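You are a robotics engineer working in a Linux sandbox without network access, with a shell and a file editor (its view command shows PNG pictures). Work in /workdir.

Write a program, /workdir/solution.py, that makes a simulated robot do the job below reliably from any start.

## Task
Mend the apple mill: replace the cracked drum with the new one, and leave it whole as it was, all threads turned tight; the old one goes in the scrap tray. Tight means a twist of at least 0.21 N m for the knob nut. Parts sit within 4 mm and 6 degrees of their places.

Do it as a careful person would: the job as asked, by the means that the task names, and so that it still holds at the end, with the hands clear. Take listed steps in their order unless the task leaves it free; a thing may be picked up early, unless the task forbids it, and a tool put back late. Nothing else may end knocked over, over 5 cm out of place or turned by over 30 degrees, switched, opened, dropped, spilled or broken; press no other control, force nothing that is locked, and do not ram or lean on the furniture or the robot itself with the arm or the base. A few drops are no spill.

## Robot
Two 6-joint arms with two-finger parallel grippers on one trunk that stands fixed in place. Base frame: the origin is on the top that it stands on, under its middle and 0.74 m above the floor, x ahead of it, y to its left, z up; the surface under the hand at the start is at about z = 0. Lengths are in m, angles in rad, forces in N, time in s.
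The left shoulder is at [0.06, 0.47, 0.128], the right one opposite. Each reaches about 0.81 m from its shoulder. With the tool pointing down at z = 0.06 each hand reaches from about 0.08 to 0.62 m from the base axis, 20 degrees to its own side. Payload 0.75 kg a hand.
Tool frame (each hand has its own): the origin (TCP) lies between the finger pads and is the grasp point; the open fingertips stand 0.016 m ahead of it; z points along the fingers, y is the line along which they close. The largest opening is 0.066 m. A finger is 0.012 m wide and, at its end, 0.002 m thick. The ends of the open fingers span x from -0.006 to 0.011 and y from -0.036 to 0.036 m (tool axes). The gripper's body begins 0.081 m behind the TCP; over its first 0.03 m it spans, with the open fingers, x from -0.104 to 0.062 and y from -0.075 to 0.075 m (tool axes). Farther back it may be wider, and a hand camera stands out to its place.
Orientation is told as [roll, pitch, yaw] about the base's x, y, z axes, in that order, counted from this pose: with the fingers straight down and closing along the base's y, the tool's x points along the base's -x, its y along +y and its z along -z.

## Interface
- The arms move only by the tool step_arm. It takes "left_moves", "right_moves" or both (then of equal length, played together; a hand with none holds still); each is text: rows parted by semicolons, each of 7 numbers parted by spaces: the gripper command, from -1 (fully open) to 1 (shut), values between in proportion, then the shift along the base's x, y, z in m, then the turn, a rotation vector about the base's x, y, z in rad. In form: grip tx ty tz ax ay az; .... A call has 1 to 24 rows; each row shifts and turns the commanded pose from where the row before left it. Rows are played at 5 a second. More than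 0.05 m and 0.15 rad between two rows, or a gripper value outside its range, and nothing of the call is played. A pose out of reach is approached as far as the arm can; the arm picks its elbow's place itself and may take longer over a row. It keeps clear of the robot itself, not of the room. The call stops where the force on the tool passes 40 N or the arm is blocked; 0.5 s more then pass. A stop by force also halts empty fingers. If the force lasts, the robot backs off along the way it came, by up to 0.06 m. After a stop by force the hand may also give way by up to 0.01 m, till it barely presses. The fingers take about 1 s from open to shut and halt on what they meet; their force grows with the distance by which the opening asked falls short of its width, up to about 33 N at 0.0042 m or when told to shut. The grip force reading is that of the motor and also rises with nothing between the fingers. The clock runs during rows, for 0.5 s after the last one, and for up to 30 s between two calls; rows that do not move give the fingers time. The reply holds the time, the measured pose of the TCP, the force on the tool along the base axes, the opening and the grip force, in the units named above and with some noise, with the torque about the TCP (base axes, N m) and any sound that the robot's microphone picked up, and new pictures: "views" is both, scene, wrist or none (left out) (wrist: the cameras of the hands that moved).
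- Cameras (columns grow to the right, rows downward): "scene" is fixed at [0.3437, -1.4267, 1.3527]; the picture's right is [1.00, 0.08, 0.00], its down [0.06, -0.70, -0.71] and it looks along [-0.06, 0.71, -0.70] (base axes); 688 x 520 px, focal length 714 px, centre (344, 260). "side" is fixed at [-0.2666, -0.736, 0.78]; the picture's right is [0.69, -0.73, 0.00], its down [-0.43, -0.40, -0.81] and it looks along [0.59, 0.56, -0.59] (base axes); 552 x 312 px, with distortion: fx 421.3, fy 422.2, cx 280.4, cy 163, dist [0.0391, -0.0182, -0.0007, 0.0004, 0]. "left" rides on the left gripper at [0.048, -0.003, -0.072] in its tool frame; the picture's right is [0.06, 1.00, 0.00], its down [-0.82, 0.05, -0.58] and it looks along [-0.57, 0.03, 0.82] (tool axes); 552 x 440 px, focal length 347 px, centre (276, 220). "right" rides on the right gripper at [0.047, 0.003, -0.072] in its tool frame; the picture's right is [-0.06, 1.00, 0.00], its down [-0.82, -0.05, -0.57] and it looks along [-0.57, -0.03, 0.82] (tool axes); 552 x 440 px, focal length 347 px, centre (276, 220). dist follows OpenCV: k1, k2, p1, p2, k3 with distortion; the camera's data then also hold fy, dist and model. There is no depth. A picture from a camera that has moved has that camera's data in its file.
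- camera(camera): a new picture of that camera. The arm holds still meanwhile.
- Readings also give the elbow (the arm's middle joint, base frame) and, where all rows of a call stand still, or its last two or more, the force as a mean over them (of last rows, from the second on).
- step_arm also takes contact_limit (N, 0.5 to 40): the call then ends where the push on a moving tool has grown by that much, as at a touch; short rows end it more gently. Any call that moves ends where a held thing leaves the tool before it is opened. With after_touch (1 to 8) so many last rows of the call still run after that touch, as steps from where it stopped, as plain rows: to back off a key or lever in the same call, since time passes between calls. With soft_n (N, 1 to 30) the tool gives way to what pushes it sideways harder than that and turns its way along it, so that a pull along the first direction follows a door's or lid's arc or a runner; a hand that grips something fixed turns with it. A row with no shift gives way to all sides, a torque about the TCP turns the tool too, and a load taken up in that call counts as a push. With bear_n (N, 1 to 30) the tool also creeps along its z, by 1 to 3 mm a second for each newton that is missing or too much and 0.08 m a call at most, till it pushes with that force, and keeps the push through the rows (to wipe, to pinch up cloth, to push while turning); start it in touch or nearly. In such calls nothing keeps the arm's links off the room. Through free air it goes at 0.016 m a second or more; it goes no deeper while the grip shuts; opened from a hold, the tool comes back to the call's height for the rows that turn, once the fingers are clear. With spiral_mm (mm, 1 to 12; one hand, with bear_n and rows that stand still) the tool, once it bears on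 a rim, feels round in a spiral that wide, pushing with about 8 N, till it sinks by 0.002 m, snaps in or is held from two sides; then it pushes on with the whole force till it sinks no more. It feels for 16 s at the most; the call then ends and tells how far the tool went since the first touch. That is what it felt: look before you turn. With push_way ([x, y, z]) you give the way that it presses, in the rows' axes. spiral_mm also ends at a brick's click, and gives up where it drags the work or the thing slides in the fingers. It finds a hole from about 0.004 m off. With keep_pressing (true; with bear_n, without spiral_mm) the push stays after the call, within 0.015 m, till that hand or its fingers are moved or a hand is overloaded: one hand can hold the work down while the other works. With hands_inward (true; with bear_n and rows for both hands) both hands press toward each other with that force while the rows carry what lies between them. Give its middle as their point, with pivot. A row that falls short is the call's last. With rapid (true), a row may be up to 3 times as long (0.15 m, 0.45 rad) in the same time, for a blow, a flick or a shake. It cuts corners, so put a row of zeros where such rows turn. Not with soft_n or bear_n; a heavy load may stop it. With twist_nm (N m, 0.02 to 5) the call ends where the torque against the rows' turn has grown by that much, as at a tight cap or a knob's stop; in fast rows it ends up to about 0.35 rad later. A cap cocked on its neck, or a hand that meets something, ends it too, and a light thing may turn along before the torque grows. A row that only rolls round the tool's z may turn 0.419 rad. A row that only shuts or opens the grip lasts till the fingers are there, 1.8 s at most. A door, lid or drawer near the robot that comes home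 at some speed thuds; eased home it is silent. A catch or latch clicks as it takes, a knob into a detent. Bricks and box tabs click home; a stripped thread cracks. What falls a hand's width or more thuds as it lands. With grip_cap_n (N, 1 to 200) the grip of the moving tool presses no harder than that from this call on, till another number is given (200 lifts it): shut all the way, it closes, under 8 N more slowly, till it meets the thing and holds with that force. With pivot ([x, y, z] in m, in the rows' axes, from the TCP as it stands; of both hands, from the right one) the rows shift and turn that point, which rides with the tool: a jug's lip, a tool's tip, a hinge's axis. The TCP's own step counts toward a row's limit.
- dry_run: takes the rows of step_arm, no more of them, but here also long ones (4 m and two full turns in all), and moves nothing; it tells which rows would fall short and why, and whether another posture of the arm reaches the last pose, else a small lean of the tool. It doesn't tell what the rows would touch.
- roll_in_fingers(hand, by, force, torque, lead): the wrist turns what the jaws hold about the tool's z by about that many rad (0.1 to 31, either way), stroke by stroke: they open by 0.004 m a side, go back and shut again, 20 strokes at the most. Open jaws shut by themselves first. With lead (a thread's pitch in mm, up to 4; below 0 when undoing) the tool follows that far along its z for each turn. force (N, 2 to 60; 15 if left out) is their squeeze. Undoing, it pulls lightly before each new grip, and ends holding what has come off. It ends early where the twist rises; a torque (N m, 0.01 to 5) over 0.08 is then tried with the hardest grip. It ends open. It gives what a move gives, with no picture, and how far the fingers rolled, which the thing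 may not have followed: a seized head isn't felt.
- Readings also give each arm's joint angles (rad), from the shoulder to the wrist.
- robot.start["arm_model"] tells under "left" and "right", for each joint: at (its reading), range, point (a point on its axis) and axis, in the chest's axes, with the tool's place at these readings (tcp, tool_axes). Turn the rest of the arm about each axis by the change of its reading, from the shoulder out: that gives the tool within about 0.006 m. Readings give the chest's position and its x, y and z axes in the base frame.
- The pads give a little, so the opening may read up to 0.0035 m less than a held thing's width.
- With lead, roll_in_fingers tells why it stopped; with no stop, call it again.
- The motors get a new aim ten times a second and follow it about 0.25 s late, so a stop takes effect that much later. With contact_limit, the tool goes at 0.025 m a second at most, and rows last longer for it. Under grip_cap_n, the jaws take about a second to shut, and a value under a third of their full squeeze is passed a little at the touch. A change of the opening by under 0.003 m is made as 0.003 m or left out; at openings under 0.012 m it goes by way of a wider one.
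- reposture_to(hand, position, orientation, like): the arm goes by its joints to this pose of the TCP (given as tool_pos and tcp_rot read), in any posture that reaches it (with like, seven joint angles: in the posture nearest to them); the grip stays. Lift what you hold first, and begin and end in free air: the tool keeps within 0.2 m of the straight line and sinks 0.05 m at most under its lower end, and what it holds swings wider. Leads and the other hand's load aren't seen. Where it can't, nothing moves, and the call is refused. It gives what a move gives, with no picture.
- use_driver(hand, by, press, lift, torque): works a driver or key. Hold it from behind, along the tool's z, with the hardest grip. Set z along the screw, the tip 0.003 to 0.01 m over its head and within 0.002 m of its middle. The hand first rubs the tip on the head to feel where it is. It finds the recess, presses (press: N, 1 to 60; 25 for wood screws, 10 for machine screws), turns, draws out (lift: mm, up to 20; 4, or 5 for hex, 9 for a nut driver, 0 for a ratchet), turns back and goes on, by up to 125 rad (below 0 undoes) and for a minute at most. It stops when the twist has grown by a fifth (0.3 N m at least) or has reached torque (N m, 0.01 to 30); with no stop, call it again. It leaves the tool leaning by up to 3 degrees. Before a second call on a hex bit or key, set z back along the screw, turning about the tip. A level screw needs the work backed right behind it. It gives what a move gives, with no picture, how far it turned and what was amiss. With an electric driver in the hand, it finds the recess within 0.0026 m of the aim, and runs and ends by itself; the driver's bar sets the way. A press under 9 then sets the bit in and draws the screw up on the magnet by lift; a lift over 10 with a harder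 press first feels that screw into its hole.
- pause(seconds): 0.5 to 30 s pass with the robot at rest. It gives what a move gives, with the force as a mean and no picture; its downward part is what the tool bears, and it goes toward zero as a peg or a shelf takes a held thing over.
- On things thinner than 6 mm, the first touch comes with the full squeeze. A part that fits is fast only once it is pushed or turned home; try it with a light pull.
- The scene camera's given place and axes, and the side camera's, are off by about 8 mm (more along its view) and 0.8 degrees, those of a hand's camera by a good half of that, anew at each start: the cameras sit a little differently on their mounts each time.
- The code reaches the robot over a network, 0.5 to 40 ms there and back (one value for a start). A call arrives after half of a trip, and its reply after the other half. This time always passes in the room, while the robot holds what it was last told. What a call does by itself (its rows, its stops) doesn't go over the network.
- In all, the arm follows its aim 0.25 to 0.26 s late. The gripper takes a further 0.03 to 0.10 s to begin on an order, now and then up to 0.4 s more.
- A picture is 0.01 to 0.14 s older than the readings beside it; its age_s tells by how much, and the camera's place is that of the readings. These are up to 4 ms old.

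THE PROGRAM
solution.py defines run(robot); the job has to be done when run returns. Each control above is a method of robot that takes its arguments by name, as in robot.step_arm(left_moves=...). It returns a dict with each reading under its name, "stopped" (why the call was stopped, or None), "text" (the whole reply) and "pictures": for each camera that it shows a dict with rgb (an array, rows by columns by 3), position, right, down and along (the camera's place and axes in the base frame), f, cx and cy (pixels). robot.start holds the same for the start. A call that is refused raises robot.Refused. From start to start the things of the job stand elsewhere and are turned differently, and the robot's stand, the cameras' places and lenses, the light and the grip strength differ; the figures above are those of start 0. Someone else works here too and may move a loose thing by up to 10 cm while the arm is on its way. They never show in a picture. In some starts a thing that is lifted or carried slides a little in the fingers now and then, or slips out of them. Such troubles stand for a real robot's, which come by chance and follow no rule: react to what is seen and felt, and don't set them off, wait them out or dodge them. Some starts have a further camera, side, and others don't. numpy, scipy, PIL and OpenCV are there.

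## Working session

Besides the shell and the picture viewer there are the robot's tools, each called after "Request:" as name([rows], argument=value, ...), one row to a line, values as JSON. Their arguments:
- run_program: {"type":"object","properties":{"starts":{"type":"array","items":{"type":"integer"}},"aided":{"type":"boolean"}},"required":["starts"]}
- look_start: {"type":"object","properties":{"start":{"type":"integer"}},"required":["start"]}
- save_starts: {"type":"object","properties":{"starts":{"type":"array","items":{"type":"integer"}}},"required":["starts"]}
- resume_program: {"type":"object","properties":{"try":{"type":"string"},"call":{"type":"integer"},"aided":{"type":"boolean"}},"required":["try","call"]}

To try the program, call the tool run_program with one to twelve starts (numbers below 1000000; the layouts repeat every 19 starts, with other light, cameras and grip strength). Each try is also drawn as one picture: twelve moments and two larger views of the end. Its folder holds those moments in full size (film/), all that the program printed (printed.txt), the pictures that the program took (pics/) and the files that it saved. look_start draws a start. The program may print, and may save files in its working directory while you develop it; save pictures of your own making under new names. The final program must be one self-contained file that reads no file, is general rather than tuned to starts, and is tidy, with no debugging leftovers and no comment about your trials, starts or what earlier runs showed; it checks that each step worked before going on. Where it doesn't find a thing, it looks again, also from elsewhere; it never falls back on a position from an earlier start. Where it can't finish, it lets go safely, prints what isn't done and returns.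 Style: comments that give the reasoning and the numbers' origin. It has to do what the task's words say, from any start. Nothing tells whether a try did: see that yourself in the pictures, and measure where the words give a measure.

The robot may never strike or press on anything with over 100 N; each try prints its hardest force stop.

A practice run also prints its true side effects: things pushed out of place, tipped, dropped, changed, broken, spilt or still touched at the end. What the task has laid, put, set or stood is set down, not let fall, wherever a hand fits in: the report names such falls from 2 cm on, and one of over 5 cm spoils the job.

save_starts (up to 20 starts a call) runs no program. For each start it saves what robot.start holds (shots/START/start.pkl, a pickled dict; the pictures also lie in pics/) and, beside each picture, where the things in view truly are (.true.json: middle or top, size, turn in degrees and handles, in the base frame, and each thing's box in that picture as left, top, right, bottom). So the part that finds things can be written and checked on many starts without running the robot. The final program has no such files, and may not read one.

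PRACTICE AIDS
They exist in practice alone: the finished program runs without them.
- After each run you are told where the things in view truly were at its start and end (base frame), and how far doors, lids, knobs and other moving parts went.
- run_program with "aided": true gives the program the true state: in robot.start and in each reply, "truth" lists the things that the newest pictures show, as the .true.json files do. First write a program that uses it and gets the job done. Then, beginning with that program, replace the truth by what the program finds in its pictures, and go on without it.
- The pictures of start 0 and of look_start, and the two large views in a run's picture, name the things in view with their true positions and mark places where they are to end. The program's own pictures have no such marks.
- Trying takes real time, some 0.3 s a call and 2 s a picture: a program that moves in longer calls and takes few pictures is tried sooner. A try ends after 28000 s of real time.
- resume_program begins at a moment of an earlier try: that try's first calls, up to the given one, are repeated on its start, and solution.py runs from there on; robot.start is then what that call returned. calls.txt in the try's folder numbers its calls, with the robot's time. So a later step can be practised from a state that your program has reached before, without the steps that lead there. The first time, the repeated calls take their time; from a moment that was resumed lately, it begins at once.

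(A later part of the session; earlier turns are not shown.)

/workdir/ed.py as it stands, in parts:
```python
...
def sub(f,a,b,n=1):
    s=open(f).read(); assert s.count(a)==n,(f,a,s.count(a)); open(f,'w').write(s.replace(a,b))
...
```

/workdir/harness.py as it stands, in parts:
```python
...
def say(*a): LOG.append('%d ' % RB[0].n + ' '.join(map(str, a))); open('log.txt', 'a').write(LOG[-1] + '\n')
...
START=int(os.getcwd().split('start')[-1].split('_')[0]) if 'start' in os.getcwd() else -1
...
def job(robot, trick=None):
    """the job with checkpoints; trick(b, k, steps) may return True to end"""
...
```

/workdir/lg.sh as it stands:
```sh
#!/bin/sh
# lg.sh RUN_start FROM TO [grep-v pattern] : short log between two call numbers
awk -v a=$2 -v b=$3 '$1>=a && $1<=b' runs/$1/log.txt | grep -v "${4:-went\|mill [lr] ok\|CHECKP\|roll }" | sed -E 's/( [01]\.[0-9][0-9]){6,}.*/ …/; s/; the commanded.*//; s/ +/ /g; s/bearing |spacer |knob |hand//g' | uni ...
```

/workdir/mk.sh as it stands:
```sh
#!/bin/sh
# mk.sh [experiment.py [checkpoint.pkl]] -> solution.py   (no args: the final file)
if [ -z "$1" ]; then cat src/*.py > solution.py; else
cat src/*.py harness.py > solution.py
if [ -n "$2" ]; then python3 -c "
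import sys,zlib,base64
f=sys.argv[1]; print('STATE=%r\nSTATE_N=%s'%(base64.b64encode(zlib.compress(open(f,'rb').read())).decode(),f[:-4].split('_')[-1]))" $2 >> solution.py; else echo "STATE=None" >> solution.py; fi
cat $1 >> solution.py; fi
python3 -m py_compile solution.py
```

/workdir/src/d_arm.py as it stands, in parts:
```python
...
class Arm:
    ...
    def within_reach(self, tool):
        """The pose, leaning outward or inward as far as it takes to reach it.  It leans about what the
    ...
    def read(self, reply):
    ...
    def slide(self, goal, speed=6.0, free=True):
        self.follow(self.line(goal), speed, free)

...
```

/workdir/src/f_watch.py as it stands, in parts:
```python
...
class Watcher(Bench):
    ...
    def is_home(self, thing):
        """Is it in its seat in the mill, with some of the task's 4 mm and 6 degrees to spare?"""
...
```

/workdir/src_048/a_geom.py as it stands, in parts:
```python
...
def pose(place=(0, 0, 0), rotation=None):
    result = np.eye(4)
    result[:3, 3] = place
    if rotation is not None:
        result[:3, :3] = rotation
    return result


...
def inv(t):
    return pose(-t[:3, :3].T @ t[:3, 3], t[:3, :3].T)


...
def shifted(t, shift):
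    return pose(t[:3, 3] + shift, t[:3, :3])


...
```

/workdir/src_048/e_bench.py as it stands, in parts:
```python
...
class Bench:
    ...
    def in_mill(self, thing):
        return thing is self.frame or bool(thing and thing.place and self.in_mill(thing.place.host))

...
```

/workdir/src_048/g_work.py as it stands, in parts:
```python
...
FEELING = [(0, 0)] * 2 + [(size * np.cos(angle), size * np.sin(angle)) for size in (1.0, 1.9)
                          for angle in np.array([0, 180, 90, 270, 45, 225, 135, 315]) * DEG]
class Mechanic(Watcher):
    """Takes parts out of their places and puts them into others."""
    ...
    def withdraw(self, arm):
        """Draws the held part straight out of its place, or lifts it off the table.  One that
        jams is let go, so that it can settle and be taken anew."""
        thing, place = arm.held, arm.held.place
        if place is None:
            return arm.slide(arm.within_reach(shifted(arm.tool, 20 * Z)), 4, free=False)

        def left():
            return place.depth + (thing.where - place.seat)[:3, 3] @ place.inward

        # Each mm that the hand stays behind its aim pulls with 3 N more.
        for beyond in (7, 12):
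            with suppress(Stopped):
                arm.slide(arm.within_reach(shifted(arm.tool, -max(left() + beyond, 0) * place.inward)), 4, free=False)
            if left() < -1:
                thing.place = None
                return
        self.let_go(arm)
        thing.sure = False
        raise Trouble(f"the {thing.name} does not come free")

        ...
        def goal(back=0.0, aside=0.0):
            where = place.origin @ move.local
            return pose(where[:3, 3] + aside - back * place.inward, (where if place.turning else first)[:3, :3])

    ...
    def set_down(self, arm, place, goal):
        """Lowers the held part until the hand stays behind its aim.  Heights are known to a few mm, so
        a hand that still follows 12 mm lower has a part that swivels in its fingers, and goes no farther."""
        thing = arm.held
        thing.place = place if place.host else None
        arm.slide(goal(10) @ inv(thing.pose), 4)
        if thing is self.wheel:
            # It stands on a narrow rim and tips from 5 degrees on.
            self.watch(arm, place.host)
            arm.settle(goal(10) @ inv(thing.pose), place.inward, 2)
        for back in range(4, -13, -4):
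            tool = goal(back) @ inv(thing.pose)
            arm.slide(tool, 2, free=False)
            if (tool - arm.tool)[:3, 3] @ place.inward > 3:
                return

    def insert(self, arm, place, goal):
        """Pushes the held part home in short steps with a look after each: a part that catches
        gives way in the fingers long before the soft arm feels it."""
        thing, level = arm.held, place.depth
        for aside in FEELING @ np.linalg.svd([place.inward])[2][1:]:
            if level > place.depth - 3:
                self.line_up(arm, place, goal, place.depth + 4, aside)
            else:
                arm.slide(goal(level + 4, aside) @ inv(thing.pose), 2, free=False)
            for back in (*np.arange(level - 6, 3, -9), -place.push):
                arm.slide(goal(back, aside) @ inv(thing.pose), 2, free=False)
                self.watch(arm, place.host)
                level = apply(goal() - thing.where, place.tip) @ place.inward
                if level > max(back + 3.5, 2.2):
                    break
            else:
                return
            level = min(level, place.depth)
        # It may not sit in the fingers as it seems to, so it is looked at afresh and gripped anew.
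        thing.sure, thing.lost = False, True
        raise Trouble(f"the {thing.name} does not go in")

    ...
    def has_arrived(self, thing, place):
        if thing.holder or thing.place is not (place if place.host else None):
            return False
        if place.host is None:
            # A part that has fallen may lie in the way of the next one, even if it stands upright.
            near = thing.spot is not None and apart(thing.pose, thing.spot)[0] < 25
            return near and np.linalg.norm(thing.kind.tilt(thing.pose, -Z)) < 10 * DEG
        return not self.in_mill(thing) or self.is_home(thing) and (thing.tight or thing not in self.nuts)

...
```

```bash
cd /workdir; cp -r src src_055; grep -h "Trying" runs/055_start{73,82,80,81,83,84,78,72}/log.txt | cut -c1-150; cat ed.py; cat > e10.py <<'EOF'
exec(open('ed.py').read())
sub(g,'''            if left() < -1:
                thing.place = None
                return
''','''            if left() < -1:
                # Heights may be 4 mm off, so it is taken well clear before it goes sideways.
                thing.place = None
                return arm.slide(arm.within_reach(shifted(arm.tool, -10 * place.inward)), 4, free=False)
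''')
sub(g,'''        for back in range(4, -13, -4):
            tool = goal(back) @ inv(thing.pose)
            arm.slide(tool, 2, free=False)
            if (tool - arm.tool)[:3, 3] @ place.inward > 3:
                return
''','''        aside = np.zeros(3)
        for back in range(4, -13, -4):
            tool = goal(back, aside) @ inv(thing.pose)
            arm.slide(tool, 2, free=False)
            if (tool - arm.tool)[:3, 3] @ place.inward > 3:
                return
            if self.in_mill(thing):
                # The bearings guide the drum across its axle; along it, each step makes up for the hand's drift.
                aside = (tool - arm.tool)[:3, 3] * Y
''')
sub(g,'''        thing, level = arm.held, place.depth
        for aside in FEELING''','''        thing, level = arm.held, place.depth
        # From so close a height may seem 4 mm too great, and nothing catches a lowered part under 8 mm.
        home = 2.2 if place.host is self.new_drum else 5.5
        for aside in FEELING''')
sub(g,'if level > max(back + 3.5, 2.2):','if level > max(back + 3.5, home):')
sub(g,'''        return not self.in_mill(thing) or self.is_home(thing) and''','''        # The caps come down 2.7 mm beside the drum's ends, and have 0.8 mm of play on their studs.
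        if thing is self.new_drum and abs(thing.pose[1, 3]) > 1.9:
            return False
        return not self.in_mill(thing) or self.is_home(thing) and''')
EOF
python3 e10.py; diff -ru src_055 src; sed -n 120,175p harness.py; cat exp19.py
```

```text
486 PRINT Trying again: the bearing cap has slipped out of the fingers.
806 PRINT Trying again: the knob nut has shifted in the fingers.
682 PRINT Trying again: the left arm does not reach so far.
751 PRINT Trying again: the knob nut has slipped out of the fingers.
c,d,e,f,g=['src/'+x for x in ('c_parts.py','d_arm.py','e_bench.py','f_watch.py','g_work.py')]
def sub(f,a,b,n=1):
    s=open(f).read(); assert s.count(a)==n,(f,a,s.count(a)); open(f,'w').write(s.replace(a,b))
def between(f,a,b,new):
    s=open(f).read(); i=s.index(a); j=s.index(b,i); open(f,'w').write(s[:i]+new+s[j:])
diff -ru src_055/g_work.py src/g_work.py
--- src_055/g_work.py	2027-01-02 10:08:17.491233069 +0000
+++ src/g_work.py	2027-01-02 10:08:17.521298521 +0000
@@ -65,8 +65,9 @@
             with suppress(Stopped):
                 arm.slide(arm.within_reach(shifted(arm.tool, -max(left() + beyond, 0) * place.inward)), 4, free=False)
             if left() < -1:
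+                # Heights may be 4 mm off, so it is taken well clear before it goes sideways.
                 thing.place = None
-                return
+                return arm.slide(arm.within_reach(shifted(arm.tool, -10 * place.inward)), 4, free=False)
         self.let_go(arm)
         thing.sure = False
         raise Trouble(f"the {thing.name} does not come free")
@@ -137,16 +138,22 @@
             # It stands on a narrow rim and tips from 5 degrees on.
             self.watch(arm, place.host)
             arm.settle(goal(10) @ inv(thing.pose), place.inward, 2)
+        aside = np.zeros(3)
         for back in range(4, -13, -4):
-            tool = goal(back) @ inv(thing.pose)
+            tool = goal(back, aside) @ inv(thing.pose)
             arm.slide(tool, 2, free=False)
             if (tool - arm.tool)[:3, 3] @ place.inward > 3:
                 return
+            if self.in_mill(thing):
+                # The bearings guide the drum across its axle; along it, each step makes up for the hand's drift.
+                aside = (tool - arm.tool)[:3, 3] * Y
 
     def insert(self, arm, place, goal):
         """Pushes the held part home in short steps with a look after each: a part that catches
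         gives way in the fingers long before the soft arm feels it."""
         thing, level = arm.held, place.depth
+        # From so close a height may seem 4 mm too great, and nothing catches a lowered part under 8 mm.
+        home = 2.2 if place.host is self.new_drum else 5.5
         for aside in FEELING @ np.linalg.svd([place.inward])[2][1:]:
             if level > place.depth - 3:
                 self.line_up(arm, place, goal, place.depth + 4, aside)
@@ -156,7 +163,7 @@
                 arm.slide(goal(back, aside) @ inv(thing.pose), 2, free=False)
                 self.watch(arm, place.host)
                 level = apply(goal() - thing.where, place.tip) @ place.inward
-                if level > max(back + 3.5, 2.2):
+                if level > max(back + 3.5, home):
                     break
             else:
                 return
@@ -285,6 +292,9 @@
             # A part that has fallen may lie in the way of the next one, even if it stands upright.
             near = thing.spot is not None and apart(thing.pose, thing.spot)[0] < 25
             return near and np.linalg.norm(thing.kind.tilt(thing.pose, -Z)) < 10 * DEG
+        # The caps come down 2.7 mm beside the drum's ends, and have 0.8 mm of play on their studs.
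+        if thing is self.new_drum and abs(thing.pose[1, 3]) > 1.9:
+            return False
         return not self.in_mill(thing) or self.is_home(thing) and (thing.tight or thing not in self.nuts)
 
     def clear_hands(self):
        t=arm.held; say('FORCED DROP',t.name,'%.0f'%s,p6(t.where)); arm.held=None; arm.open_to(arm.opening+7); arm.play([arm.aim]*3); arm.held=t; arm.open_to(0)
    _go(b,arm,goal)
Bench.go=_slipgo
SAID=[]
def print(*a):
    say('PRINT', *a); SAID.append(a)
    if not str(a[0]).startswith('Trying'): _print(RB[0].n, *a)
    elif SAID[-4:]==[a]*4 and 'slipped' not in a[0]: SAID.clear(); raise Trouble('4x '+a[0])
def job(robot, trick=None):
    """the job with checkpoints; trick(b, k, steps) may return True to end"""
    import resource
    robot=begin(robot); t0=time.process_time(); k=-1; bad=[]
    try:
        if STATE: b,M[0],k0,steps=restore(robot)
        else: b=Mechanic(robot); steps=b.steps()+[(b.old_drum,b.scrap)]; b.survey(); k0=0
        for k,(part,place) in enumerate(steps):
            if k<k0: continue
            checkpoint('s%02d'%k,(b,M[0],k,steps)); say('STEP',k,part.name,'t',robot.t,'rss',resource.getrusage(0).ru_maxrss//1024)
            if trick and trick(b,k,steps): break
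            if k==16: part.sure=False
            DROP[:]=DROPS.get(k,[]); SLIP[:]=SLIPS.get(k,[])
            if part in bad: continue
            try: b.bring(part,place)
            except Trouble as e:
                if not (DROPS or SLIPS): raise
                print('STEPFAIL',k,e); bad.append(part); b.stand_clear()
        b.stand_clear()
        print('DONE t',robot.t,'cpu %.0f'%(time.process_time()-t0))
    except Exception as e: say('FAILED step',k,traceback.format_exc()[-1500:]); _print('FAILED',k,repr(e)); isinstance(e,Trouble) and b.stand_clear()
def run(robot):
    robot=begin(robot); b,M[0],k0,steps=restore(robot)
    part,place=steps[k0-1]; part.tried=[]; part.sure=False
    try:
        if START in (33,35):
            b.make_sure(part); say('RAKE'); b.rake(part)
        b.bring(part,place); print('OK')
    except Exception as e: say('FAILED',traceback.format_exc()[-1500:]); _print('FAILED',repr(e))
    b.stand_clear()
```

```bash
cd /workdir; grep -l "does not reach so far" runs/055*/log.txt; ./lg.sh 055_start82 630 730 "mill [lr] ok\|roll " | cut -c1-190 | head -90
```

```text
runs/055_start82/log.txt
632 went l [-189.7 67.4 147.3 179.9 -8.8 135.0] miss [-0.7 -1.7 1.2 0.2 -0.2 -0.3]
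633 see wheel ok 0.81/138 0.82 d [-1.8 1.5 -1.2 -3.0 -3.7 0.3] err [0.0 0.9 0.2] y-45.0 t90 
636 see wheel ok 0.82/157 0.81 d [0.1 0.1 -0.0 -0.5 0.1 -0.0] err [0.1 1.0 0.1] y-45.0 t90 
638 closed 11.2 F 31
639 push miss [-0.2 0.5 -1.2 0.1 0.0 0.0] F [0.4 -1.9 -7.3]
639 choose wheel -> new drum left from [-199.6 78.4 112.8 179.7 -3.8 135.3] e0.0 to [-9.8 -91.5 136.3 -179.6 -26.3 -0.2] e1.6 1.1s
644 went l [-10.6 -136.6 135.8 177.3 -27.2 1.2] miss [-0.7 1.1 2.6 0.3 0.1 -0.3]
645 held wheel ok 0.85/125 0.84 d [-0.2 -0.4 -1.2 0.5 -0.6 0.0] err [-0.7 0.5 0.1] y-7.0 t88 
645 see new drum ok 0.47/33 0.00 d [0.0 0.3 -0.5 -0.3 -0.7 -0.3] err [-0.4 0.2 -0.1] y-90.0 t11 
651 held wheel ok 0.84/124 0.85 d [0.1 -0.0 -0.1 -0.0 0.1 0.0] err [-0.5 0.6 -0.3] y3.0 t91 
651 see new drum ok 0.64/83 0.00 d [0.3 -0.2 0.3 -0.3 0.3 -0.1] err [-0.2 0.0 0.3] y-90.0 t11 
657 held wheel ok 0.85/124 0.84 d [-0.0 0.0 -0.0 -0.0 0.0 -0.0] err [-0.7 0.2 -0.8] y1.0 t90 
657 see new drum ok 0.61/78 0.00 d [-0.0 -0.0 0.1 0.0 -0.1 -0.1] err [-0.2 -0.0 0.5] y-90.0 t11 
663 held wheel ok 0.85/124 0.85 d [0.0 -0.0 0.0 0.0 -0.0 0.0] err [-0.5 0.9 -1.0] y0.0 t90 
663 see new drum ok 0.66/81 0.00 d [0.0 0.0 -0.2 -0.1 0.1 0.1] err [-0.2 0.0 0.3] y-90.0 t11 
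664 push miss [-1.7 -1.6 1.4 -0.5 -0.1 -0.5] F [4.0 -19.5 0.5]
665 held wheel ok 0.86/124 0.86 d [0.1 1.0 0.0 -1.3 0.4 -0.5] err [-0.5 0.0 -0.5] y-8.0 t88 
665 see new drum ok 0.67/104 0.00 d [0.3 3.0 -0.0 0.2 0.2 -0.3] err [0.1 0.1 0.2] y-90.0 t11 
666 push miss [-4.2 -2.6 2.4 -0.5 0.1 -0.4] F [1.3 -6.2 -5.3]
667 held wheel ok 0.30/50 0.60 WIDE d [2.4 7.6 -0.2 -9.9 3.3 -2.6] err [0.0 0.3 -1.1] y-37.0 t79 
667 see new drum ok 0.71/173 0.00 d [0.0 0.5 -0.3 0.2 -0.3 0.0] err [0.1 0.5 -0.2] y-90.0 t11 
670 held wheel ok 0.56/121 0.56 d [0.0 -0.2 0.1 0.2 0.0 0.1] err [0.1 1.0 -1.0] y-22.0 t84 
670 see new drum ok 0.73/158 0.00 d [-0.0 -0.2 0.3 -0.2 0.1 0.0] err [0.1 0.3 0.2] y-90.0 t11 
676 held wheel ok 0.61/128 0.61 d [0.0 -0.2 0.0 0.2 0.0 0.1] err [-0.5 0.2 -0.6] y-19.0 t85 
676 see new drum ok 0.71/154 0.00 d [0.0 0.1 -0.2 0.1 -0.1 -0.0] err [0.1 0.5 -0.1] y-90.0 t11 
682 held wheel ok 0.72/130 0.71 d [-0.0 -1.0 0.0 1.4 -0.1 0.0] err [-0.4 0.3 -0.5] y-13.0 t87 
682 see new drum ok 0.71/152 0.00 d [0.1 -0.1 0.0 -0.0 0.2 -0.0] err [0.2 0.4 -0.0] y-90.0 t11 
682 PRINT Trying again: the left arm does not reach so far.
683 push miss [-0.5 -0.7 0.6 -0.1 0.2 0.2] F [3.2 -21.9 0.0]
683 choose wheel -> table left from [-13.9 -114.2 133.8 -176.2 -25.7 0.3] e4.7 to [-185.2 65.1 95.9 -170.6 -11.6 132.5] e0.4 1.3s
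688 went l [-185.2 65.1 215.9 -170.6 -11.6 132.5] miss [-0.8 0.3 0.9 -0.1 0.1 0.3]
689 held wheel ok 0.77/124 0.77 d [-0.3 -2.2 0.9 2.6 0.1 0.6] err [0.2 0.9 -1.5] y-144.0 t93 
692 went l [-185.3 65.3 121.5 -173.2 -11.6 133.1] miss [-1.1 0.2 0.8 0.1 0.2 -0.2]
693 held wheel ok 0.77/125 0.78 d [0.0 -0.0 -0.1 -0.0 0.2 -0.0] err [0.5 0.7 -1.1] y-178.0 t91 
695 held wheel ok 0.78/127 0.77 d [-0.0 0.0 0.1 -0.0 0.1 -0.1] err [1.0 2.0 -1.4] y-170.0 t91 
696 push miss [-0.4 0.4 -1.3 0.0 0.2 -0.1] F [-0.2 -2.0 1.8]
697 push miss [-0.1 0.1 0.0 0.1 0.1 0.1] F [0.4 -1.0 1.7]
698 push miss [-0.0 -0.5 2.9 -0.2 0.1 0.2] F [0.0 0.6 10.7]
699 push miss [0.4 -2.6 6.8 -0.7 0.1 0.3] F [0.2 -0.1 15.6]
704 see wheel ok 0.64/137 0.79 WIDE d [5.5 -3.7 -1.0 8.5 7.4 -0.4] err [0.6 1.5 -1.4] y135.0 t90 
704 choose wheel -> new drum right from [-182.3 59.7 95.4 179.8 -10.8 135.0] e0.9 to [2.2 -91.2 137.8 -180.0 -11.6 -0.6] e0.2 1.2s
707 went l [43.4 460.0 330.0 180.0 0.0 -179.8] miss [-0.7 -1.4 0.6 0.2 -0.1 -0.1]
711 went r [-175.8 52.9 144.5 179.8 -10.8 135.0] miss [0.4 -0.8 1.3 -0.1 -0.2 0.1]
712 see wheel ok 0.85/155 0.84 d [-0.0 -0.3 2.0 -0.2 -0.1 0.0] err [0.5 1.2 0.7] y135.0 t90 
715 see wheel ok 0.81/170 0.81 d [0.2 -0.5 0.3 0.4 0.5 0.1] err [0.7 0.8 0.9] y135.0 t90 
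719 closed 11.5 F 31
720 push miss [0.3 -0.0 -2.3 -0.3 -0.2 0.2] F [-0.4 1.5 -6.0]
720 choose wheel -> new drum right from [-181.1 59.4 116.2 179.6 -10.8 135.4] e1.2 to [1.8 -91.2 138.5 -180.0 -11.6 -0.6] e0.2 1.1s
726 went r [1.4 -135.2 138.5 -180.0 -11.6 -0.6] miss [1.0 1.6 1.5 0.1 0.2 -0.3]
727 held wheel ok 0.86/143 0.86 d [2.7 -0.3 2.2 0.6 4.4 0.1] err [-0.6 0.4 3.0] y2.0 t91 
727 see new drum ok 0.61/31 0.00 d [-0.8 -0.1 -0.0 -0.0 1.0 0.1] err [-0.6 0.3 -0.0] y-90.0 t11 
```

```bash
cd /workdir; cat > e11.py <<'EOF'
exec(open('ed.py').read())
sub(g,'''                if level > max(back + 3.5, home):
''','''                # A part that meets the axle's end pushes the drum before it, and so gets on without getting in.
                if level > min(max(back + 3.5, home), place.depth - 2):
''')
EOF
python3 e11.py; ls runs/055_start74/ck_s08* runs/055_start85/ck_s09* runs/055_start82/ck_s12*
cat > mk24.py <<'EOF'
import glob,zlib,base64
S={}
for s,k in ((74,8),(85,9),(82,12)):
    f=glob.glob(f'runs/055_start{s}/ck_s{k:02d}_*.pkl')[0]; S[s]=(base64.b64encode(zlib.compress(open(f,'rb').read())).decode(),int(f[:-4].split('_')[-1]))
open('exp24.py','w').write('STATE,STATE_N=%r[START]\n'%S+'''
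OFF=[3.0] if START==74 else []
_sd=Mechanic.set_down
def _set_down(b,arm,place,goal):
    if OFF and arm.held is b.new_drum:
        o=OFF.pop(); say('FORCED OFFSET',o); return _sd(b,arm,place,lambda back=0.,aside=0.:goal(back,aside+o*Y))
    return _sd(b,arm,place,goal)
Mechanic.set_down=_set_down
def run(robot): job(robot,lambda b,k,steps:k>={74:11,85:10,82:13}[START])
''')
EOF
python3 mk24.py; ./mk.sh exp24.py
```

```text
runs/055_start74/ck_s08_410.pkl
runs/055_start82/ck_s12_589.pkl
runs/055_start85/ck_s09_476.pkl
```

Request:
resume_program(try="055_start74", call=410, aided=true)

```text
start 74: the program ran to its end; ended at 1068 s after 153 calls; force stops 0; side effects: none; picture: runs/056_start74/film.png
truly, at the start (base frame, m): new drum middle [0.244, 0.057, 0.024], turned 169.0 degrees; spacer ring middle [0.255, -0.133, 0.089], turned 90.0 degrees; handwheel middle [0.255, -0.164, 0.09], turned 90.0 degrees; bearing cap middle [0.255, -0.002, 0.104], turned -90.0 degrees; bearing cap middle [0.255, -0.118, 0.104], turned -90.0 degrees; wooden hopper middle [0.255, -0.06, 0.146], turned -90.0 degrees; knob nut middle [0.291, -0.002, 0.166], turned -90.0 degrees; knob nut middle [0.219, -0.118, 0.166], turned -90.0 degrees; cracked drum middle [0.255, -0.077, 0.09], turned -90.0 degrees; scrap tray inside top [0.43, 0.2, 0.004], turned -90.0 degrees; drum stand middle [0.27, 0.19, 0.018], turned -90.0 degrees; scrap tray middle [0.43, 0.2, 0.013], turned -90.0 degrees; slotted block middle [0.23, -0.322, 0.009], turned -90.0 degrees; leaflet middle [0.526, -0.305, 0.133], turned -99.0 degrees
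truly, at the end (base frame, m): new drum middle [0.255, -0.077, 0.09], turned -90.0 degrees; spacer ring middle [0.398, -0.107, 0.012], turned 0.0 degrees; handwheel middle [0.354, -0.246, 0.049], turned -90.0 degrees; bearing cap middle [0.255, -0.002, 0.104], turned -90.0 degrees; bearing cap middle [0.256, -0.118, 0.104], turned -90.0 degrees; wooden hopper middle [0.057, 0.193, 0.028], turned -90.0 degrees; knob nut middle [0.086, -0.118, 0.04], turned -45.0 degrees; knob nut middle [0.114, -0.224, 0.04], turned -45.0 degrees; cracked drum middle [0.43, 0.201, 0.027], turned -90.0 degrees; scrap tray inside top [0.43, 0.2, 0.004], turned -90.0 degrees; slotted block middle [0.23, -0.322, 0.009], turned -90.0 degrees; leaflet middle [0.526, -0.305, 0.133], turned -99.0 degrees; drum stand middle [0.27, 0.19, 0.018], turned -90.0 degrees
563 DONE t 1068.4 cpu 45
```

Request:
resume_program(try="055_start85", call=476, aided=true)

```text
start 85: the program ran to its end; ended at 1025 s after 80 calls; force stops 0; side effects: none; picture: runs/057_start85/film.png
truly, at the start (base frame, m): new drum middle [0.25, 0.072, 0.024], turned 146.0 degrees; spacer ring middle [0.255, -0.133, 0.089], turned 90.0 degrees; handwheel middle [0.255, -0.164, 0.09], turned 90.0 degrees; bearing cap middle [0.255, -0.002, 0.104], turned -90.0 degrees; bearing cap middle [0.255, -0.118, 0.104], turned -90.0 degrees; wooden hopper middle [0.255, -0.06, 0.146], turned -90.0 degrees; knob nut middle [0.291, -0.002, 0.166], turned -90.0 degrees; knob nut middle [0.219, -0.118, 0.166], turned -90.0 degrees; cracked drum middle [0.255, -0.077, 0.09], turned -90.0 degrees; scrap tray inside top [0.43, 0.2, 0.004], turned -90.0 degrees; drum stand middle [0.27, 0.19,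 0.018], turned -90.0 degrees; slotted block middle [0.23, -0.322, 0.009], turned -90.0 degrees; scrap tray middle [0.43, 0.2, 0.013], turned -90.0 degrees; leaflet middle [0.547, -0.348, 0.133], turned -97.0 degrees
truly, at the end (base frame, m): new drum middle [0.255, -0.078, 0.09], turned -90.0 degrees; spacer ring middle [0.38, -0.214, 0.012], turned 0.0 degrees; handwheel middle [0.422, -0.057, 0.049], turned -90.0 degrees; bearing cap middle [0.254, -0.002, 0.104], turned -90.0 degrees; bearing cap middle [0.111, 0.023, 0.014], turned 0.0 degrees; wooden hopper middle [0.047, 0.198, 0.028], turned -90.0 degrees; knob nut middle [0.082, -0.098, 0.04], turned -90.0 degrees; knob nut middle [0.111, -0.203, 0.04], turned -92.0 degrees; cracked drum middle [0.43, 0.201, 0.027], turned -90.0 degrees; scrap tray inside top [0.43, 0.2, 0.004], turned -90.0 degrees; slotted block middle [0.23, -0.322, 0.009], turned -90.0 degrees; leaflet middle [0.547, -0.348, 0.133], turned -97.0 degrees
556 DONE t 1025.3 cpu 20
```

Request:
resume_program(try="055_start82", call=589, aided=true)

```text
start 82: the program ran to its end; ended at 1231 s after 84 calls; force stops 0; side effects: none; picture: runs/058_start82/film.png
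truly, at the start (base frame, m): new drum middle [0.139, 0.218, 0.028], turned 33.0 degrees; handwheel middle [0.255, -0.064, 0.09], turned 90.0 degrees; bearing cap middle [0.255, 0.098, 0.104], turned -90.0 degrees; bearing cap middle [0.255, -0.018, 0.104], turned -90.0 degrees; wooden hopper middle [0.255, 0.04, 0.146], turned -90.0 degrees; knob nut middle [0.291, 0.098, 0.166], turned -90.0 degrees; knob nut middle [0.219, -0.018, 0.166], turned -90.0 degrees; cracked drum middle [0.255, 0.023, 0.09], turned -90.0 degrees; scrap tray inside top [0.43, 0.3, 0.004], turned -90.0 degrees; drum stand middle [0.231, 0.216, 0.018], turned -81.0 degrees; leaflet middle [0.5, -0.366, 0.133], turned -96.0 degrees; scrap tray middle [0.43, 0.3, 0.013], turned -90.0 degrees; slotted block middle [0.23, -0.222, 0.009], turned -90.0 degrees
truly, at the end (base frame, m): new drum middle [0.255, 0.023, 0.09], turned -90.0 degrees; handwheel middle [0.255, -0.063, 0.089], turned 0.0 degrees; bearing cap middle [0.256, 0.098, 0.104], turned -90.0 degrees; bearing cap middle [0.255, -0.017, 0.104], turned -90.0 degrees; wooden hopper middle [0.041, -0.225, 0.028], turned 45.0 degrees; knob nut middle [0.414, 0.104, 0.04], turned -135.0 degrees; knob nut middle [0.117, -0.104, 0.04], turned -90.0 degrees; cracked drum middle [0.431, 0.301, 0.027], turned -90.0 degrees; scrap tray inside top [0.43, 0.3, 0.004], turned -90.0 degrees; leaflet middle [0.5, -0.366, 0.133], turned -96.0 degrees; scrap tray middle [0.43, 0.3, 0.013], turned -90.0 degrees; slotted block middle [0.23, -0.222, 0.009], turned -90.0 degrees; drum stand middle [0.231, 0.218, 0.018], turned -82.0 degrees
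673 DONE t 1230.6 cpu 21
```

```bash
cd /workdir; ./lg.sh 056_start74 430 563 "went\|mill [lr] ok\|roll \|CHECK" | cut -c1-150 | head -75
```

```text
430 closed 45.6 F 33
431 push miss [-0.1 0.3 -2.2 -0.3 0.3 0.2] F [1.8 2.8 -6.4]
431 choose new drum -> mill right from [-0.1 117.4 49.7 -167.2 29.3 175.6] e4.8 to [-1.7 -6.2 98.6 -167.1 29.4 -83.6] e2.4 0.1s
437 held new drum ok 0.51/199 0.52 d [0.3 0.1 0.2 -0.4 0.2 0.1] err [-0.0 0.4 -0.3] y-90.0 t0 
437 FORCED OFFSET 3.0
439 push miss [0.8 -0.1 -1.0 -0.3 -0.0 0.0] F [0.3 -1.2 2.7]
440 push miss [0.5 0.0 -0.1 -0.4 -0.0 0.2] F [-1.4 -4.0 5.4]
441 push miss [0.5 0.2 3.8 -0.1 -0.2 0.1] F [-3.8 -11.9 14.7]
446 see new drum ok 0.62/271 0.62 d [-1.0 -0.1 0.5 0.3 -10.9 -0.1] err [-0.6 -0.2 0.3] y-90.0 t11 
446 inspect new drum
450 see new drum ok 0.72/293 0.74 d [-1.3 -0.1 1.2 0.1 -11.5 -0.2] err [-0.9 -0.2 1.0] y-90.0 t11 …
450 choose new drum -> mill right from [-0.9 1.5 100.0 -179.6 0.0 -90.0] e0.0 to [1.8 -1.5 98.8 168.7 0.0 -90.0] e0.2 0.2s
454 see new drum ok 0.71/331 0.00 d [0.6 -0.0 -0.4 -0.3 0.1 0.1] err [-0.3 -0.2 0.6] y-90.0 t11 
457 see new drum ok 0.62/360 0.00 d [-0.1 0.2 -0.3 0.1 0.3 -0.1] err [-0.4 -0.0 0.2] y-90.0 t11 
459 closed 45.6 F 33
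460 push miss [0.3 -0.8 -3.5 -0.3 0.1 -0.1] F [1.1 2.2 -6.8]
461 push miss [-0.5 -0.7 -3.0 -0.2 0.1 0.0] F [0.3 1.4 -6.6]
461 choose new drum -> mill right from [-0.4 -0.2 134.6 179.7 -0.8 -90.5] e0.0 to [1.8 -1.4 98.9 168.7 0.0 -90.0] e0.2 0.1s
465 held new drum ok 0.56/324 0.56 d [0.0 -0.0 -1.3 0.4 0.1 -0.3] err [0.6 -1.0 0.6] y-90.0 t0 
467 push miss [-0.2 -0.3 -0.6 0.1 0.1 0.0] F [-0.1 1.0 1.6]
468 push miss [0.1 -0.5 0.7 0.2 0.2 -0.2] F [0.6 1.5 3.5]
469 push miss [0.2 -0.7 4.6 0.2 0.2 -0.2] F [-0.2 -1.3 13.3]
474 see new drum ok 0.67/358 0.68 d [0.3 0.4 0.1 -0.4 8.2 0.3] err [0.5 -0.0 0.8] y-90.0 t8 
474 inspect new drum
478 see new drum ok 0.66/286 0.67 d [-0.5 0.4 0.2 0.4 -0.7 -0.1] err [-0.0 0.4 0.9] y-90.0 t8 …
478 STEP 9 cap t 911.4 rss 222
478 choose cap -> mill right from [28.6 -400.8 26.7 179.7 0.3 44.8] e0.5 to [35.3 58.0 116.0 180.0 0.0 180.0] e0.3 0.7s
482 see cap ok 0.89/131 0.90 d [0.3 0.4 0.5 0.4 -0.1 -0.1] err [1.9 0.3 1.1] y135.0 t0 
485 see cap ok 0.84/166 0.84 d [-0.4 0.0 -0.4 0.1 -0.0 0.1] err [1.5 0.3 0.7] y135.0 t0 
488 closed 13.7 F 33
489 push miss [-1.6 -0.5 -1.8 -0.1 0.4 -0.4] F [1.2 -0.6 -9.4]
489 choose cap -> mill right from [26.3 -401.2 44.6 -179.5 -0.0 44.3] e0.4 to [35.5 58.0 116.1 180.0 0.0 180.0] e0.2 0.7s
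495 held cap ok 0.75/137 0.75 d [0.5 0.3 -1.1 -0.3 1.1 0.4] err [0.4 0.5 0.8] y-90.0 t1 
498 held cap ok 0.76/137 0.77 d [0.1 -0.0 -0.2 0.0 0.0 -0.0] err [-0.2 0.6 0.9] y-90.0 t1 
499 push miss [-0.0 0.5 1.7 0.0 -0.0 0.0] F [7.0 14.0 0.8]
500 held cap ok 0.77/139 0.77 d [0.0 -0.0 -0.1 0.1 0.1 -0.0] err [0.4 0.2 1.1] y-90.0 t2 
501 push miss [0.4 -0.1 2.5 0.1 -0.1 0.1] F [5.4 9.2 -1.5]
502 held cap ok 0.74/134 0.76 d [0.0 -0.0 -0.0 -0.0 -0.0 -0.0] err [0.3 -0.1 0.8] y-90.0 t2 
503 push miss [0.2 -0.3 10.0 1.0 -0.5 0.1] F [5.4 11.6 6.2]
504 held cap ok 0.75/137 0.74 d [-0.2 -0.0 0.2 0.0 -0.2 -0.0] err [0.4 -0.1 0.9] y-90.0 t2 
505 push miss [-1.0 -0.7 1.0 0.3 -0.1 0.0] F [-5.5 -11.2 -6.6]
506 push miss [-0.5 0.6 5.8 0.6 -0.1 0.0] F [1.2 1.3 9.8]
507 held cap ok 0.75/136 0.74 d [0.1 -0.0 -0.2 0.1 0.1 -0.0] err [-0.5 0.8 1.4] y-90.0 t2 
508 push miss [-0.3 -0.4 0.3 0.3 -0.1 -0.1] F [-5.0 -12.7 -6.5]
509 push miss [0.3 -0.3 2.6 0.2 -0.2 -0.1] F [-0.4 -1.4 1.6]
510 held cap ok 0.75/136 0.75 d [-0.1 0.0 0.2 -0.0 0.0 -0.0] err [0.4 0.8 1.5] y-90.0 t2 
511 push miss [0.3 -0.1 0.8 0.1 -0.1 -0.0] F [0.5 1.8 1.4]
512 held cap ok 0.72/135 0.73 d [0.0 -0.1 -0.1 0.1 0.0 0.0] err [0.2 0.7 0.6] y-90.0 t2 
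513 push miss [0.3 -0.4 0.1 -0.0 -0.1 0.0] F [0.0 -0.3 -0.1]
514 held cap ok 0.73/135 0.74 d [0.2 -0.0 -0.1 0.0 -0.1 -0.0] err [0.1 0.6 1.3] y-90.0 t2 
515 push miss [-0.0 -0.4 0.4 -0.0 0.0 -0.0] F [0.9 1.8 0.5]
516 held cap ok 0.68/118 0.69 d [0.3 -0.0 -0.1 0.1 -0.2 0.0] err [-0.6 0.5 1.8] y-90.0 t1 
517 push miss [-0.3 -0.4 3.8 0.0 -0.1 -0.1] F [-0.8 -0.3 4.0]
518 held cap ok 0.69/119 0.69 d [0.6 0.0 -0.8 -0.1 0.6 -0.1] err [-0.8 0.6 2.5] y-90.0 t1 
523 see cap ok 0.68/99 0.76 WIDE d [0.7 -0.9 -1.8 -0.0 -0.7 0.2] err [-0.2 -0.2 0.8] y-90.0 t0 
523 STEP 10 cap t 994.0 rss 222
523 choose cap -> mill right from [-153.8 47.1 27.2 179.9 -0.6 -90.5] e0.0 to [-28.7 -58.0 116.0 180.0 0.0 180.0] e0.0 0.6s
527 see cap ok 0.79/122 0.79 d [0.3 0.3 -0.1 0.1 -0.0 0.1] err [-0.3 -0.1 0.9] y-1.0 t0 
530 see cap ok 0.76/138 0.76 d [0.0 -0.1 -0.4 0.1 -0.0 -0.0] err [-0.3 -0.2 0.5] y-1.0 t0 
532 closed 13.7 F 33
533 push miss [0.3 -0.7 -5.7 -0.6 0.1 0.1] F [-0.1 1.9 -8.2]
533 choose cap -> mill right from [-153.9 46.6 41.9 179.7 -0.8 -90.3] e0.0 to [-28.4 -58.0 117.4 180.0 0.0 180.0] e0.0 0.6s
537 held cap ok 0.78/129 0.78 d [-0.3 -0.0 -0.1 -0.2 -0.7 0.3] err [-1.0 0.9 0.8] y-90.0 t0 
542 held cap ok 0.75/124 0.72 d [0.1 0.1 0.1 -0.2 0.2 -0.1] err [-0.8 0.3 1.1] y-90.0 t0 
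543 push miss [-0.1 0.4 -0.5 -0.2 0.2 -0.1] F [1.2 0.5 1.0]
544 held cap ok 0.70/115 0.70 d [0.4 -0.1 -0.7 0.4 1.0 0.1] err [-1.3 0.2 1.3] y-90.0 t1 
545 push miss [-0.2 -0.1 3.4 0.1 -0.1 0.1] F [3.6 6.7 2.2]
546 held cap ok 0.71/118 0.70 d [0.0 -0.0 -0.0 0.1 0.0 0.0] err [-1.4 0.9 1.2] y-90.0 t1 
547 push miss [-0.4 0.0 0.5 -0.3 -0.1 0.1] F [-1.5 0.8 0.2]
548 held cap ok 0.73/121 0.72 d [0.3 0.2 1.4 0.1 1.0 -0.5] err [-1.1 0.2 0.6] y-89.0 t1 
549 push miss [-0.8 0.3 -1.4 -0.5 0.2 0.0] F [3.5 8.8 -2.0]
550 held cap ok 0.76/124 0.75 d [0.3 -0.1 -0.5 0.2 0.8 0.1] err [-0.9 -0.0 1.3] y-90.0 t1 
551 push miss [-0.6 0.3 1.3 -0.1 -0.1 0.1] F [3.7 7.7 -2.2]
552 held cap ok 0.74/121 0.74 d [0.0 0.0 -0.1 -0.0 0.0 0.0] err [-0.5 0.2 1.1] y-90.0 t1 
553 push miss [-0.4 0.7 3.3 -0.3 0.0 0.1] F [-0.1 -1.0 6.6]
```

```bash
cd /workdir; python3 c3.py 056_ 057_; grep -h "Trying\|!!" runs/05[678]*/log.txt | cut -c1-160; ./lg.sh 058_start82 640 673 "went\|mill [lr] ok\|roll \|CHECK" | cut -c1-150 | head -40
```

```text
056_start74 9 err [-0.1  0.4  1.2] 53 45 37 35 35 31 21 11 2(+2) 0(+3) 0
056_start74 10 err [-1.1  0.4  1.1] 54 43 37 24 15 8 0 0
057_start85 9 err [1.8 0.1 1.4] 54 51(+2) 52 49 53 42 36 32 36 36 36 29(+2) 21 11(+2) 2(+3) 0(+4) 0(+2)
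645 held wheel ok 0.85/145 0.86 d [-0.5 -0.1 -0.5 0.0 1.5 0.0] err [-0.4 0.4 2.0] y0.0 t90 
645 see new drum ok 0.57/70 0.00 d [0.2 -0.1 0.3 -0.1 -1.7 0.1] err [-0.4 -0.1 0.5] y-90.0 t11 
651 held wheel ok 0.87/148 0.86 d [-0.1 0.1 -0.0 -0.1 0.1 -0.0] err [-0.9 -0.2 2.5] y1.0 t90 
651 see new drum ok 0.58/70 0.00 d [-0.1 0.0 -0.2 -0.0 -0.1 -0.0] err [-0.6 -0.0 0.3] y-90.0 t11 
657 held wheel ok 0.87/148 0.87 d [0.0 -0.0 0.0 0.0 -0.0 0.0] err [0.1 0.3 1.7] y1.0 t90 
657 see new drum ok 0.59/70 0.00 d [0.1 0.0 0.0 0.0 -0.1 -0.0] err [-0.5 0.0 0.3] y-90.0 t11 
658 push miss [0.9 0.4 0.7 0.3 0.0 -0.1] F [-3.2 -8.2 -4.3]
659 held wheel ok 0.86/145 0.86 d [-0.0 0.0 -0.1 -0.0 0.1 -0.0] err [-0.6 0.2 1.9] y0.0 t90 
659 see new drum ok 0.60/100 0.00 d [-0.1 1.0 -0.6 -0.2 0.3 0.2] err [-0.5 0.1 -0.2] y-90.0 t11 
660 push miss [0.3 0.2 0.5 0.2 -0.1 -0.1] F [-3.2 -8.4 -2.9]
661 held wheel ok 0.87/144 0.87 d [0.4 -0.0 0.1 -0.0 -1.0 0.0] err [0.3 0.1 1.8] y1.0 t90 
661 see new drum ok 0.59/112 0.00 d [0.2 0.3 0.1 0.3 0.4 0.2] err [-0.3 0.4 -0.2] y-90.0 t11 
662 push miss [0.2 0.3 0.9 0.3 -0.0 -0.2] F [-4.2 -9.2 -2.5]
663 held wheel ok 0.82/145 0.83 d [0.4 0.0 0.3 -0.1 -1.0 -0.1] err [0.4 0.1 1.5] y2.0 t90 
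663 see new drum ok 0.66/142 0.00 d [-0.1 -0.0 -0.0 -0.0 -0.5 0.0] err [-0.4 0.3 -0.2] y-90.0 t12 
668 see wheel ok 0.76/134 0.76 d [-0.6 0.2 -0.8 -0.1 -0.8 -0.0] err [-0.2 0.3 0.7] y0.0 t90 
668 STEP 13 hopper t 1217.3 rss 210
673 PRINT DONE t 1230.6 cpu 21
```

```bash
cd /workdir; ./mk.sh; cp solution.py solution_059.py; rm -rf src_059; cp -r src src_059; wc -l solution.py; grep -nE "open\(|pickle|truth|harness|say\(|start [0-9]|run ?0[0-9]|TODO|debug" solution.py | head; head -40 solution.py
```

```text
2292 solution.py
"""Mends the apple mill: takes it apart, lays the cracked drum in the scrap tray, fits the new
drum, puts everything back where it was and tightens both knob nuts.

The arms' readings are off by some mm and degrees, and the parts fit to less than a mm.  So
everything is reckoned in the frame of the mill, which is bolted down:

* Seeing: the shapes of the things are fitted to the edges in the hand cameras' pictures.  Each
  sight of the mill also corrects what an arm believes of its own joints and camera.
* Planning: arm, grasp, parking spot and way are chosen anew for every move, by reach and by the
  room among the things where they were last seen.
* Handling: a part is lined up by sight, put in with a look after each short push, and seen to
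  sit before the next one is begun.  A part that has slipped or was moved is searched for and
  taken again, by way of the table if it has to be stood up first.
"""

import itertools
from contextlib import suppress
from dataclasses import dataclass, field, replace
from functools import cache, cached_property

import cv2
import numpy as np
from scipy.ndimage import uniform_filter
from scipy.optimize import least_squares
from scipy.spatial import ConvexHull, cKDTree
from scipy.spatial.transform import Rotation

# ------------------------------------------------------------------ poses
# Lengths are millimetres everywhere but in the calls to the robot.  A pose is a
# 4 x 4 matrix; a small change of pose is a shift and a turn about its own origin,
# both along the base axes.

DEG = np.pi / 180
X, Y, Z = np.eye(3)
SAME = np.eye(4)


def turn(vector):
    return cv2.Rodrigues(np.asarray(vector, float))[0]
```

Request:
run_program(starts=[60,61], aided=false)

```text
start 60: the program ran to its end; ended at 1651 s after 849 calls; force stops 0; side effects: none; picture: runs/059_start60/film.png
truly, at the start (base frame, m): new drum middle [0.093, 0.165, 0.024], turned 67.0 degrees; spacer ring middle [0.255, -0.032, 0.089], turned 90.0 degrees; handwheel middle [0.255, -0.064, 0.09], turned 90.0 degrees; bearing cap middle [0.255, 0.098, 0.104], turned -90.0 degrees; bearing cap middle [0.255, -0.018, 0.104], turned -90.0 degrees; wooden hopper middle [0.255, 0.04, 0.146], turned -90.0 degrees; knob nut middle [0.291, 0.098, 0.166], turned -90.0 degrees; knob nut middle [0.219, -0.018, 0.166], turned -90.0 degrees; cracked drum middle [0.255, 0.023, 0.09], turned -90.0 degrees; scrap tray inside top [0.43, 0.3, 0.004], turned -90.0 degrees; drum stand middle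 [0.27, 0.29, 0.018], turned -90.0 degrees; scrap tray middle [0.43, 0.3, 0.013], turned -90.0 degrees; leaflet middle [0.507, -0.256, 0.133], turned -106.0 degrees; slotted block middle [0.23, -0.222, 0.009], turned -90.0 degrees
truly, at the end (base frame, m): new drum middle [0.255, 0.023, 0.09], turned -90.0 degrees; handwheel middle [0.254, -0.063, 0.089], turned 0.0 degrees; bearing cap middle [0.255, 0.099, 0.104], turned -90.0 degrees; bearing cap middle [0.254, -0.017, 0.104], turned -90.0 degrees; wooden hopper middle [0.254, 0.039, 0.146], turned -90.0 degrees; knob nut middle [0.291, 0.098, 0.166], turned 22.0 degrees; knob nut middle [0.219, -0.018, 0.166], turned -70.0 degrees; cracked drum middle [0.431, 0.301, 0.027], turned -90.0 degrees; scrap tray inside top [0.43, 0.3, 0.004], turned -90.0 degrees; drum stand middle [0.27, 0.29, 0.018], turned -90.0 degrees; scrap tray middle [0.43, 0.3, 0.013], turned -90.0 degrees; leaflet middle [0.507, -0.256, 0.133], turned -106.0 degrees; slotted block middle [0.23, -0.222, 0.009], turned -90.0 degrees
The mill is mended, and the cracked drum lies in the scrap tray.

start 61: the program ran to its end; ended at 2071 s after 1146 calls; force stops 0; side effects: none; picture: runs/059_start61/film.png
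truly, at the start (base frame, m): new drum middle [0.104, -0.141, 0.024], turned -105.0 degrees; spacer ring middle [0.255, -0.133, 0.089], turned 90.0 degrees; handwheel middle [0.255, -0.164, 0.09], turned 90.0 degrees; bearing cap middle [0.255, -0.002, 0.104], turned -90.0 degrees; bearing cap middle [0.255, -0.118, 0.104], turned -90.0 degrees; wooden hopper middle [0.255, -0.06, 0.146], turned -90.0 degrees; knob nut middle [0.291, -0.002, 0.166], turned -90.0 degrees; knob nut middle [0.219, -0.118, 0.166], turned -90.0 degrees; cracked drum middle [0.255, -0.077, 0.09], turned -90.0 degrees; scrap tray inside top [0.43, 0.2, 0.004], turned -90.0 degrees; slotted block middle [0.23, -0.322, 0.009], turned -90.0 degrees; leaflet middle [0.553, -0.437, 0.133], turned -93.0 degrees; drum stand middle [0.27, 0.19, 0.018], turned -90.0 degrees; scrap tray middle [0.43, 0.2, 0.013], turned -90.0 degrees
truly, at the end (base frame, m): new drum middle [0.255, -0.075, 0.09], turned -90.0 degrees; spacer ring middle [0.255, -0.132, 0.089], turned -180.0 degrees; handwheel middle [0.255, -0.163, 0.089], turned -180.0 degrees; bearing cap middle [0.255, -0.001, 0.104], turned -90.0 degrees; bearing cap middle [0.255, -0.118, 0.104], turned -90.0 degrees; wooden hopper middle [0.255, -0.061, 0.146], turned -90.0 degrees; knob nut middle [0.291, -0.002, 0.166], turned -74.0 degrees; knob nut middle [0.219, -0.118, 0.166], turned 18.0 degrees; cracked drum middle [0.431, 0.201, 0.027], turned -90.0 degrees; scrap tray inside top [0.43, 0.2, 0.004], turned -90.0 degrees; leaflet middle [0.553, -0.437, 0.133], turned -93.0 degrees; slotted block middle [0.23, -0.322, 0.009], turned -90.0 degrees; drum stand middle [0.27, 0.19, 0.018], turned -90.0 degrees
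Trying again: the handwheel does not go in.
The mill is mended, and the cracked drum lies in the scrap tray.
```

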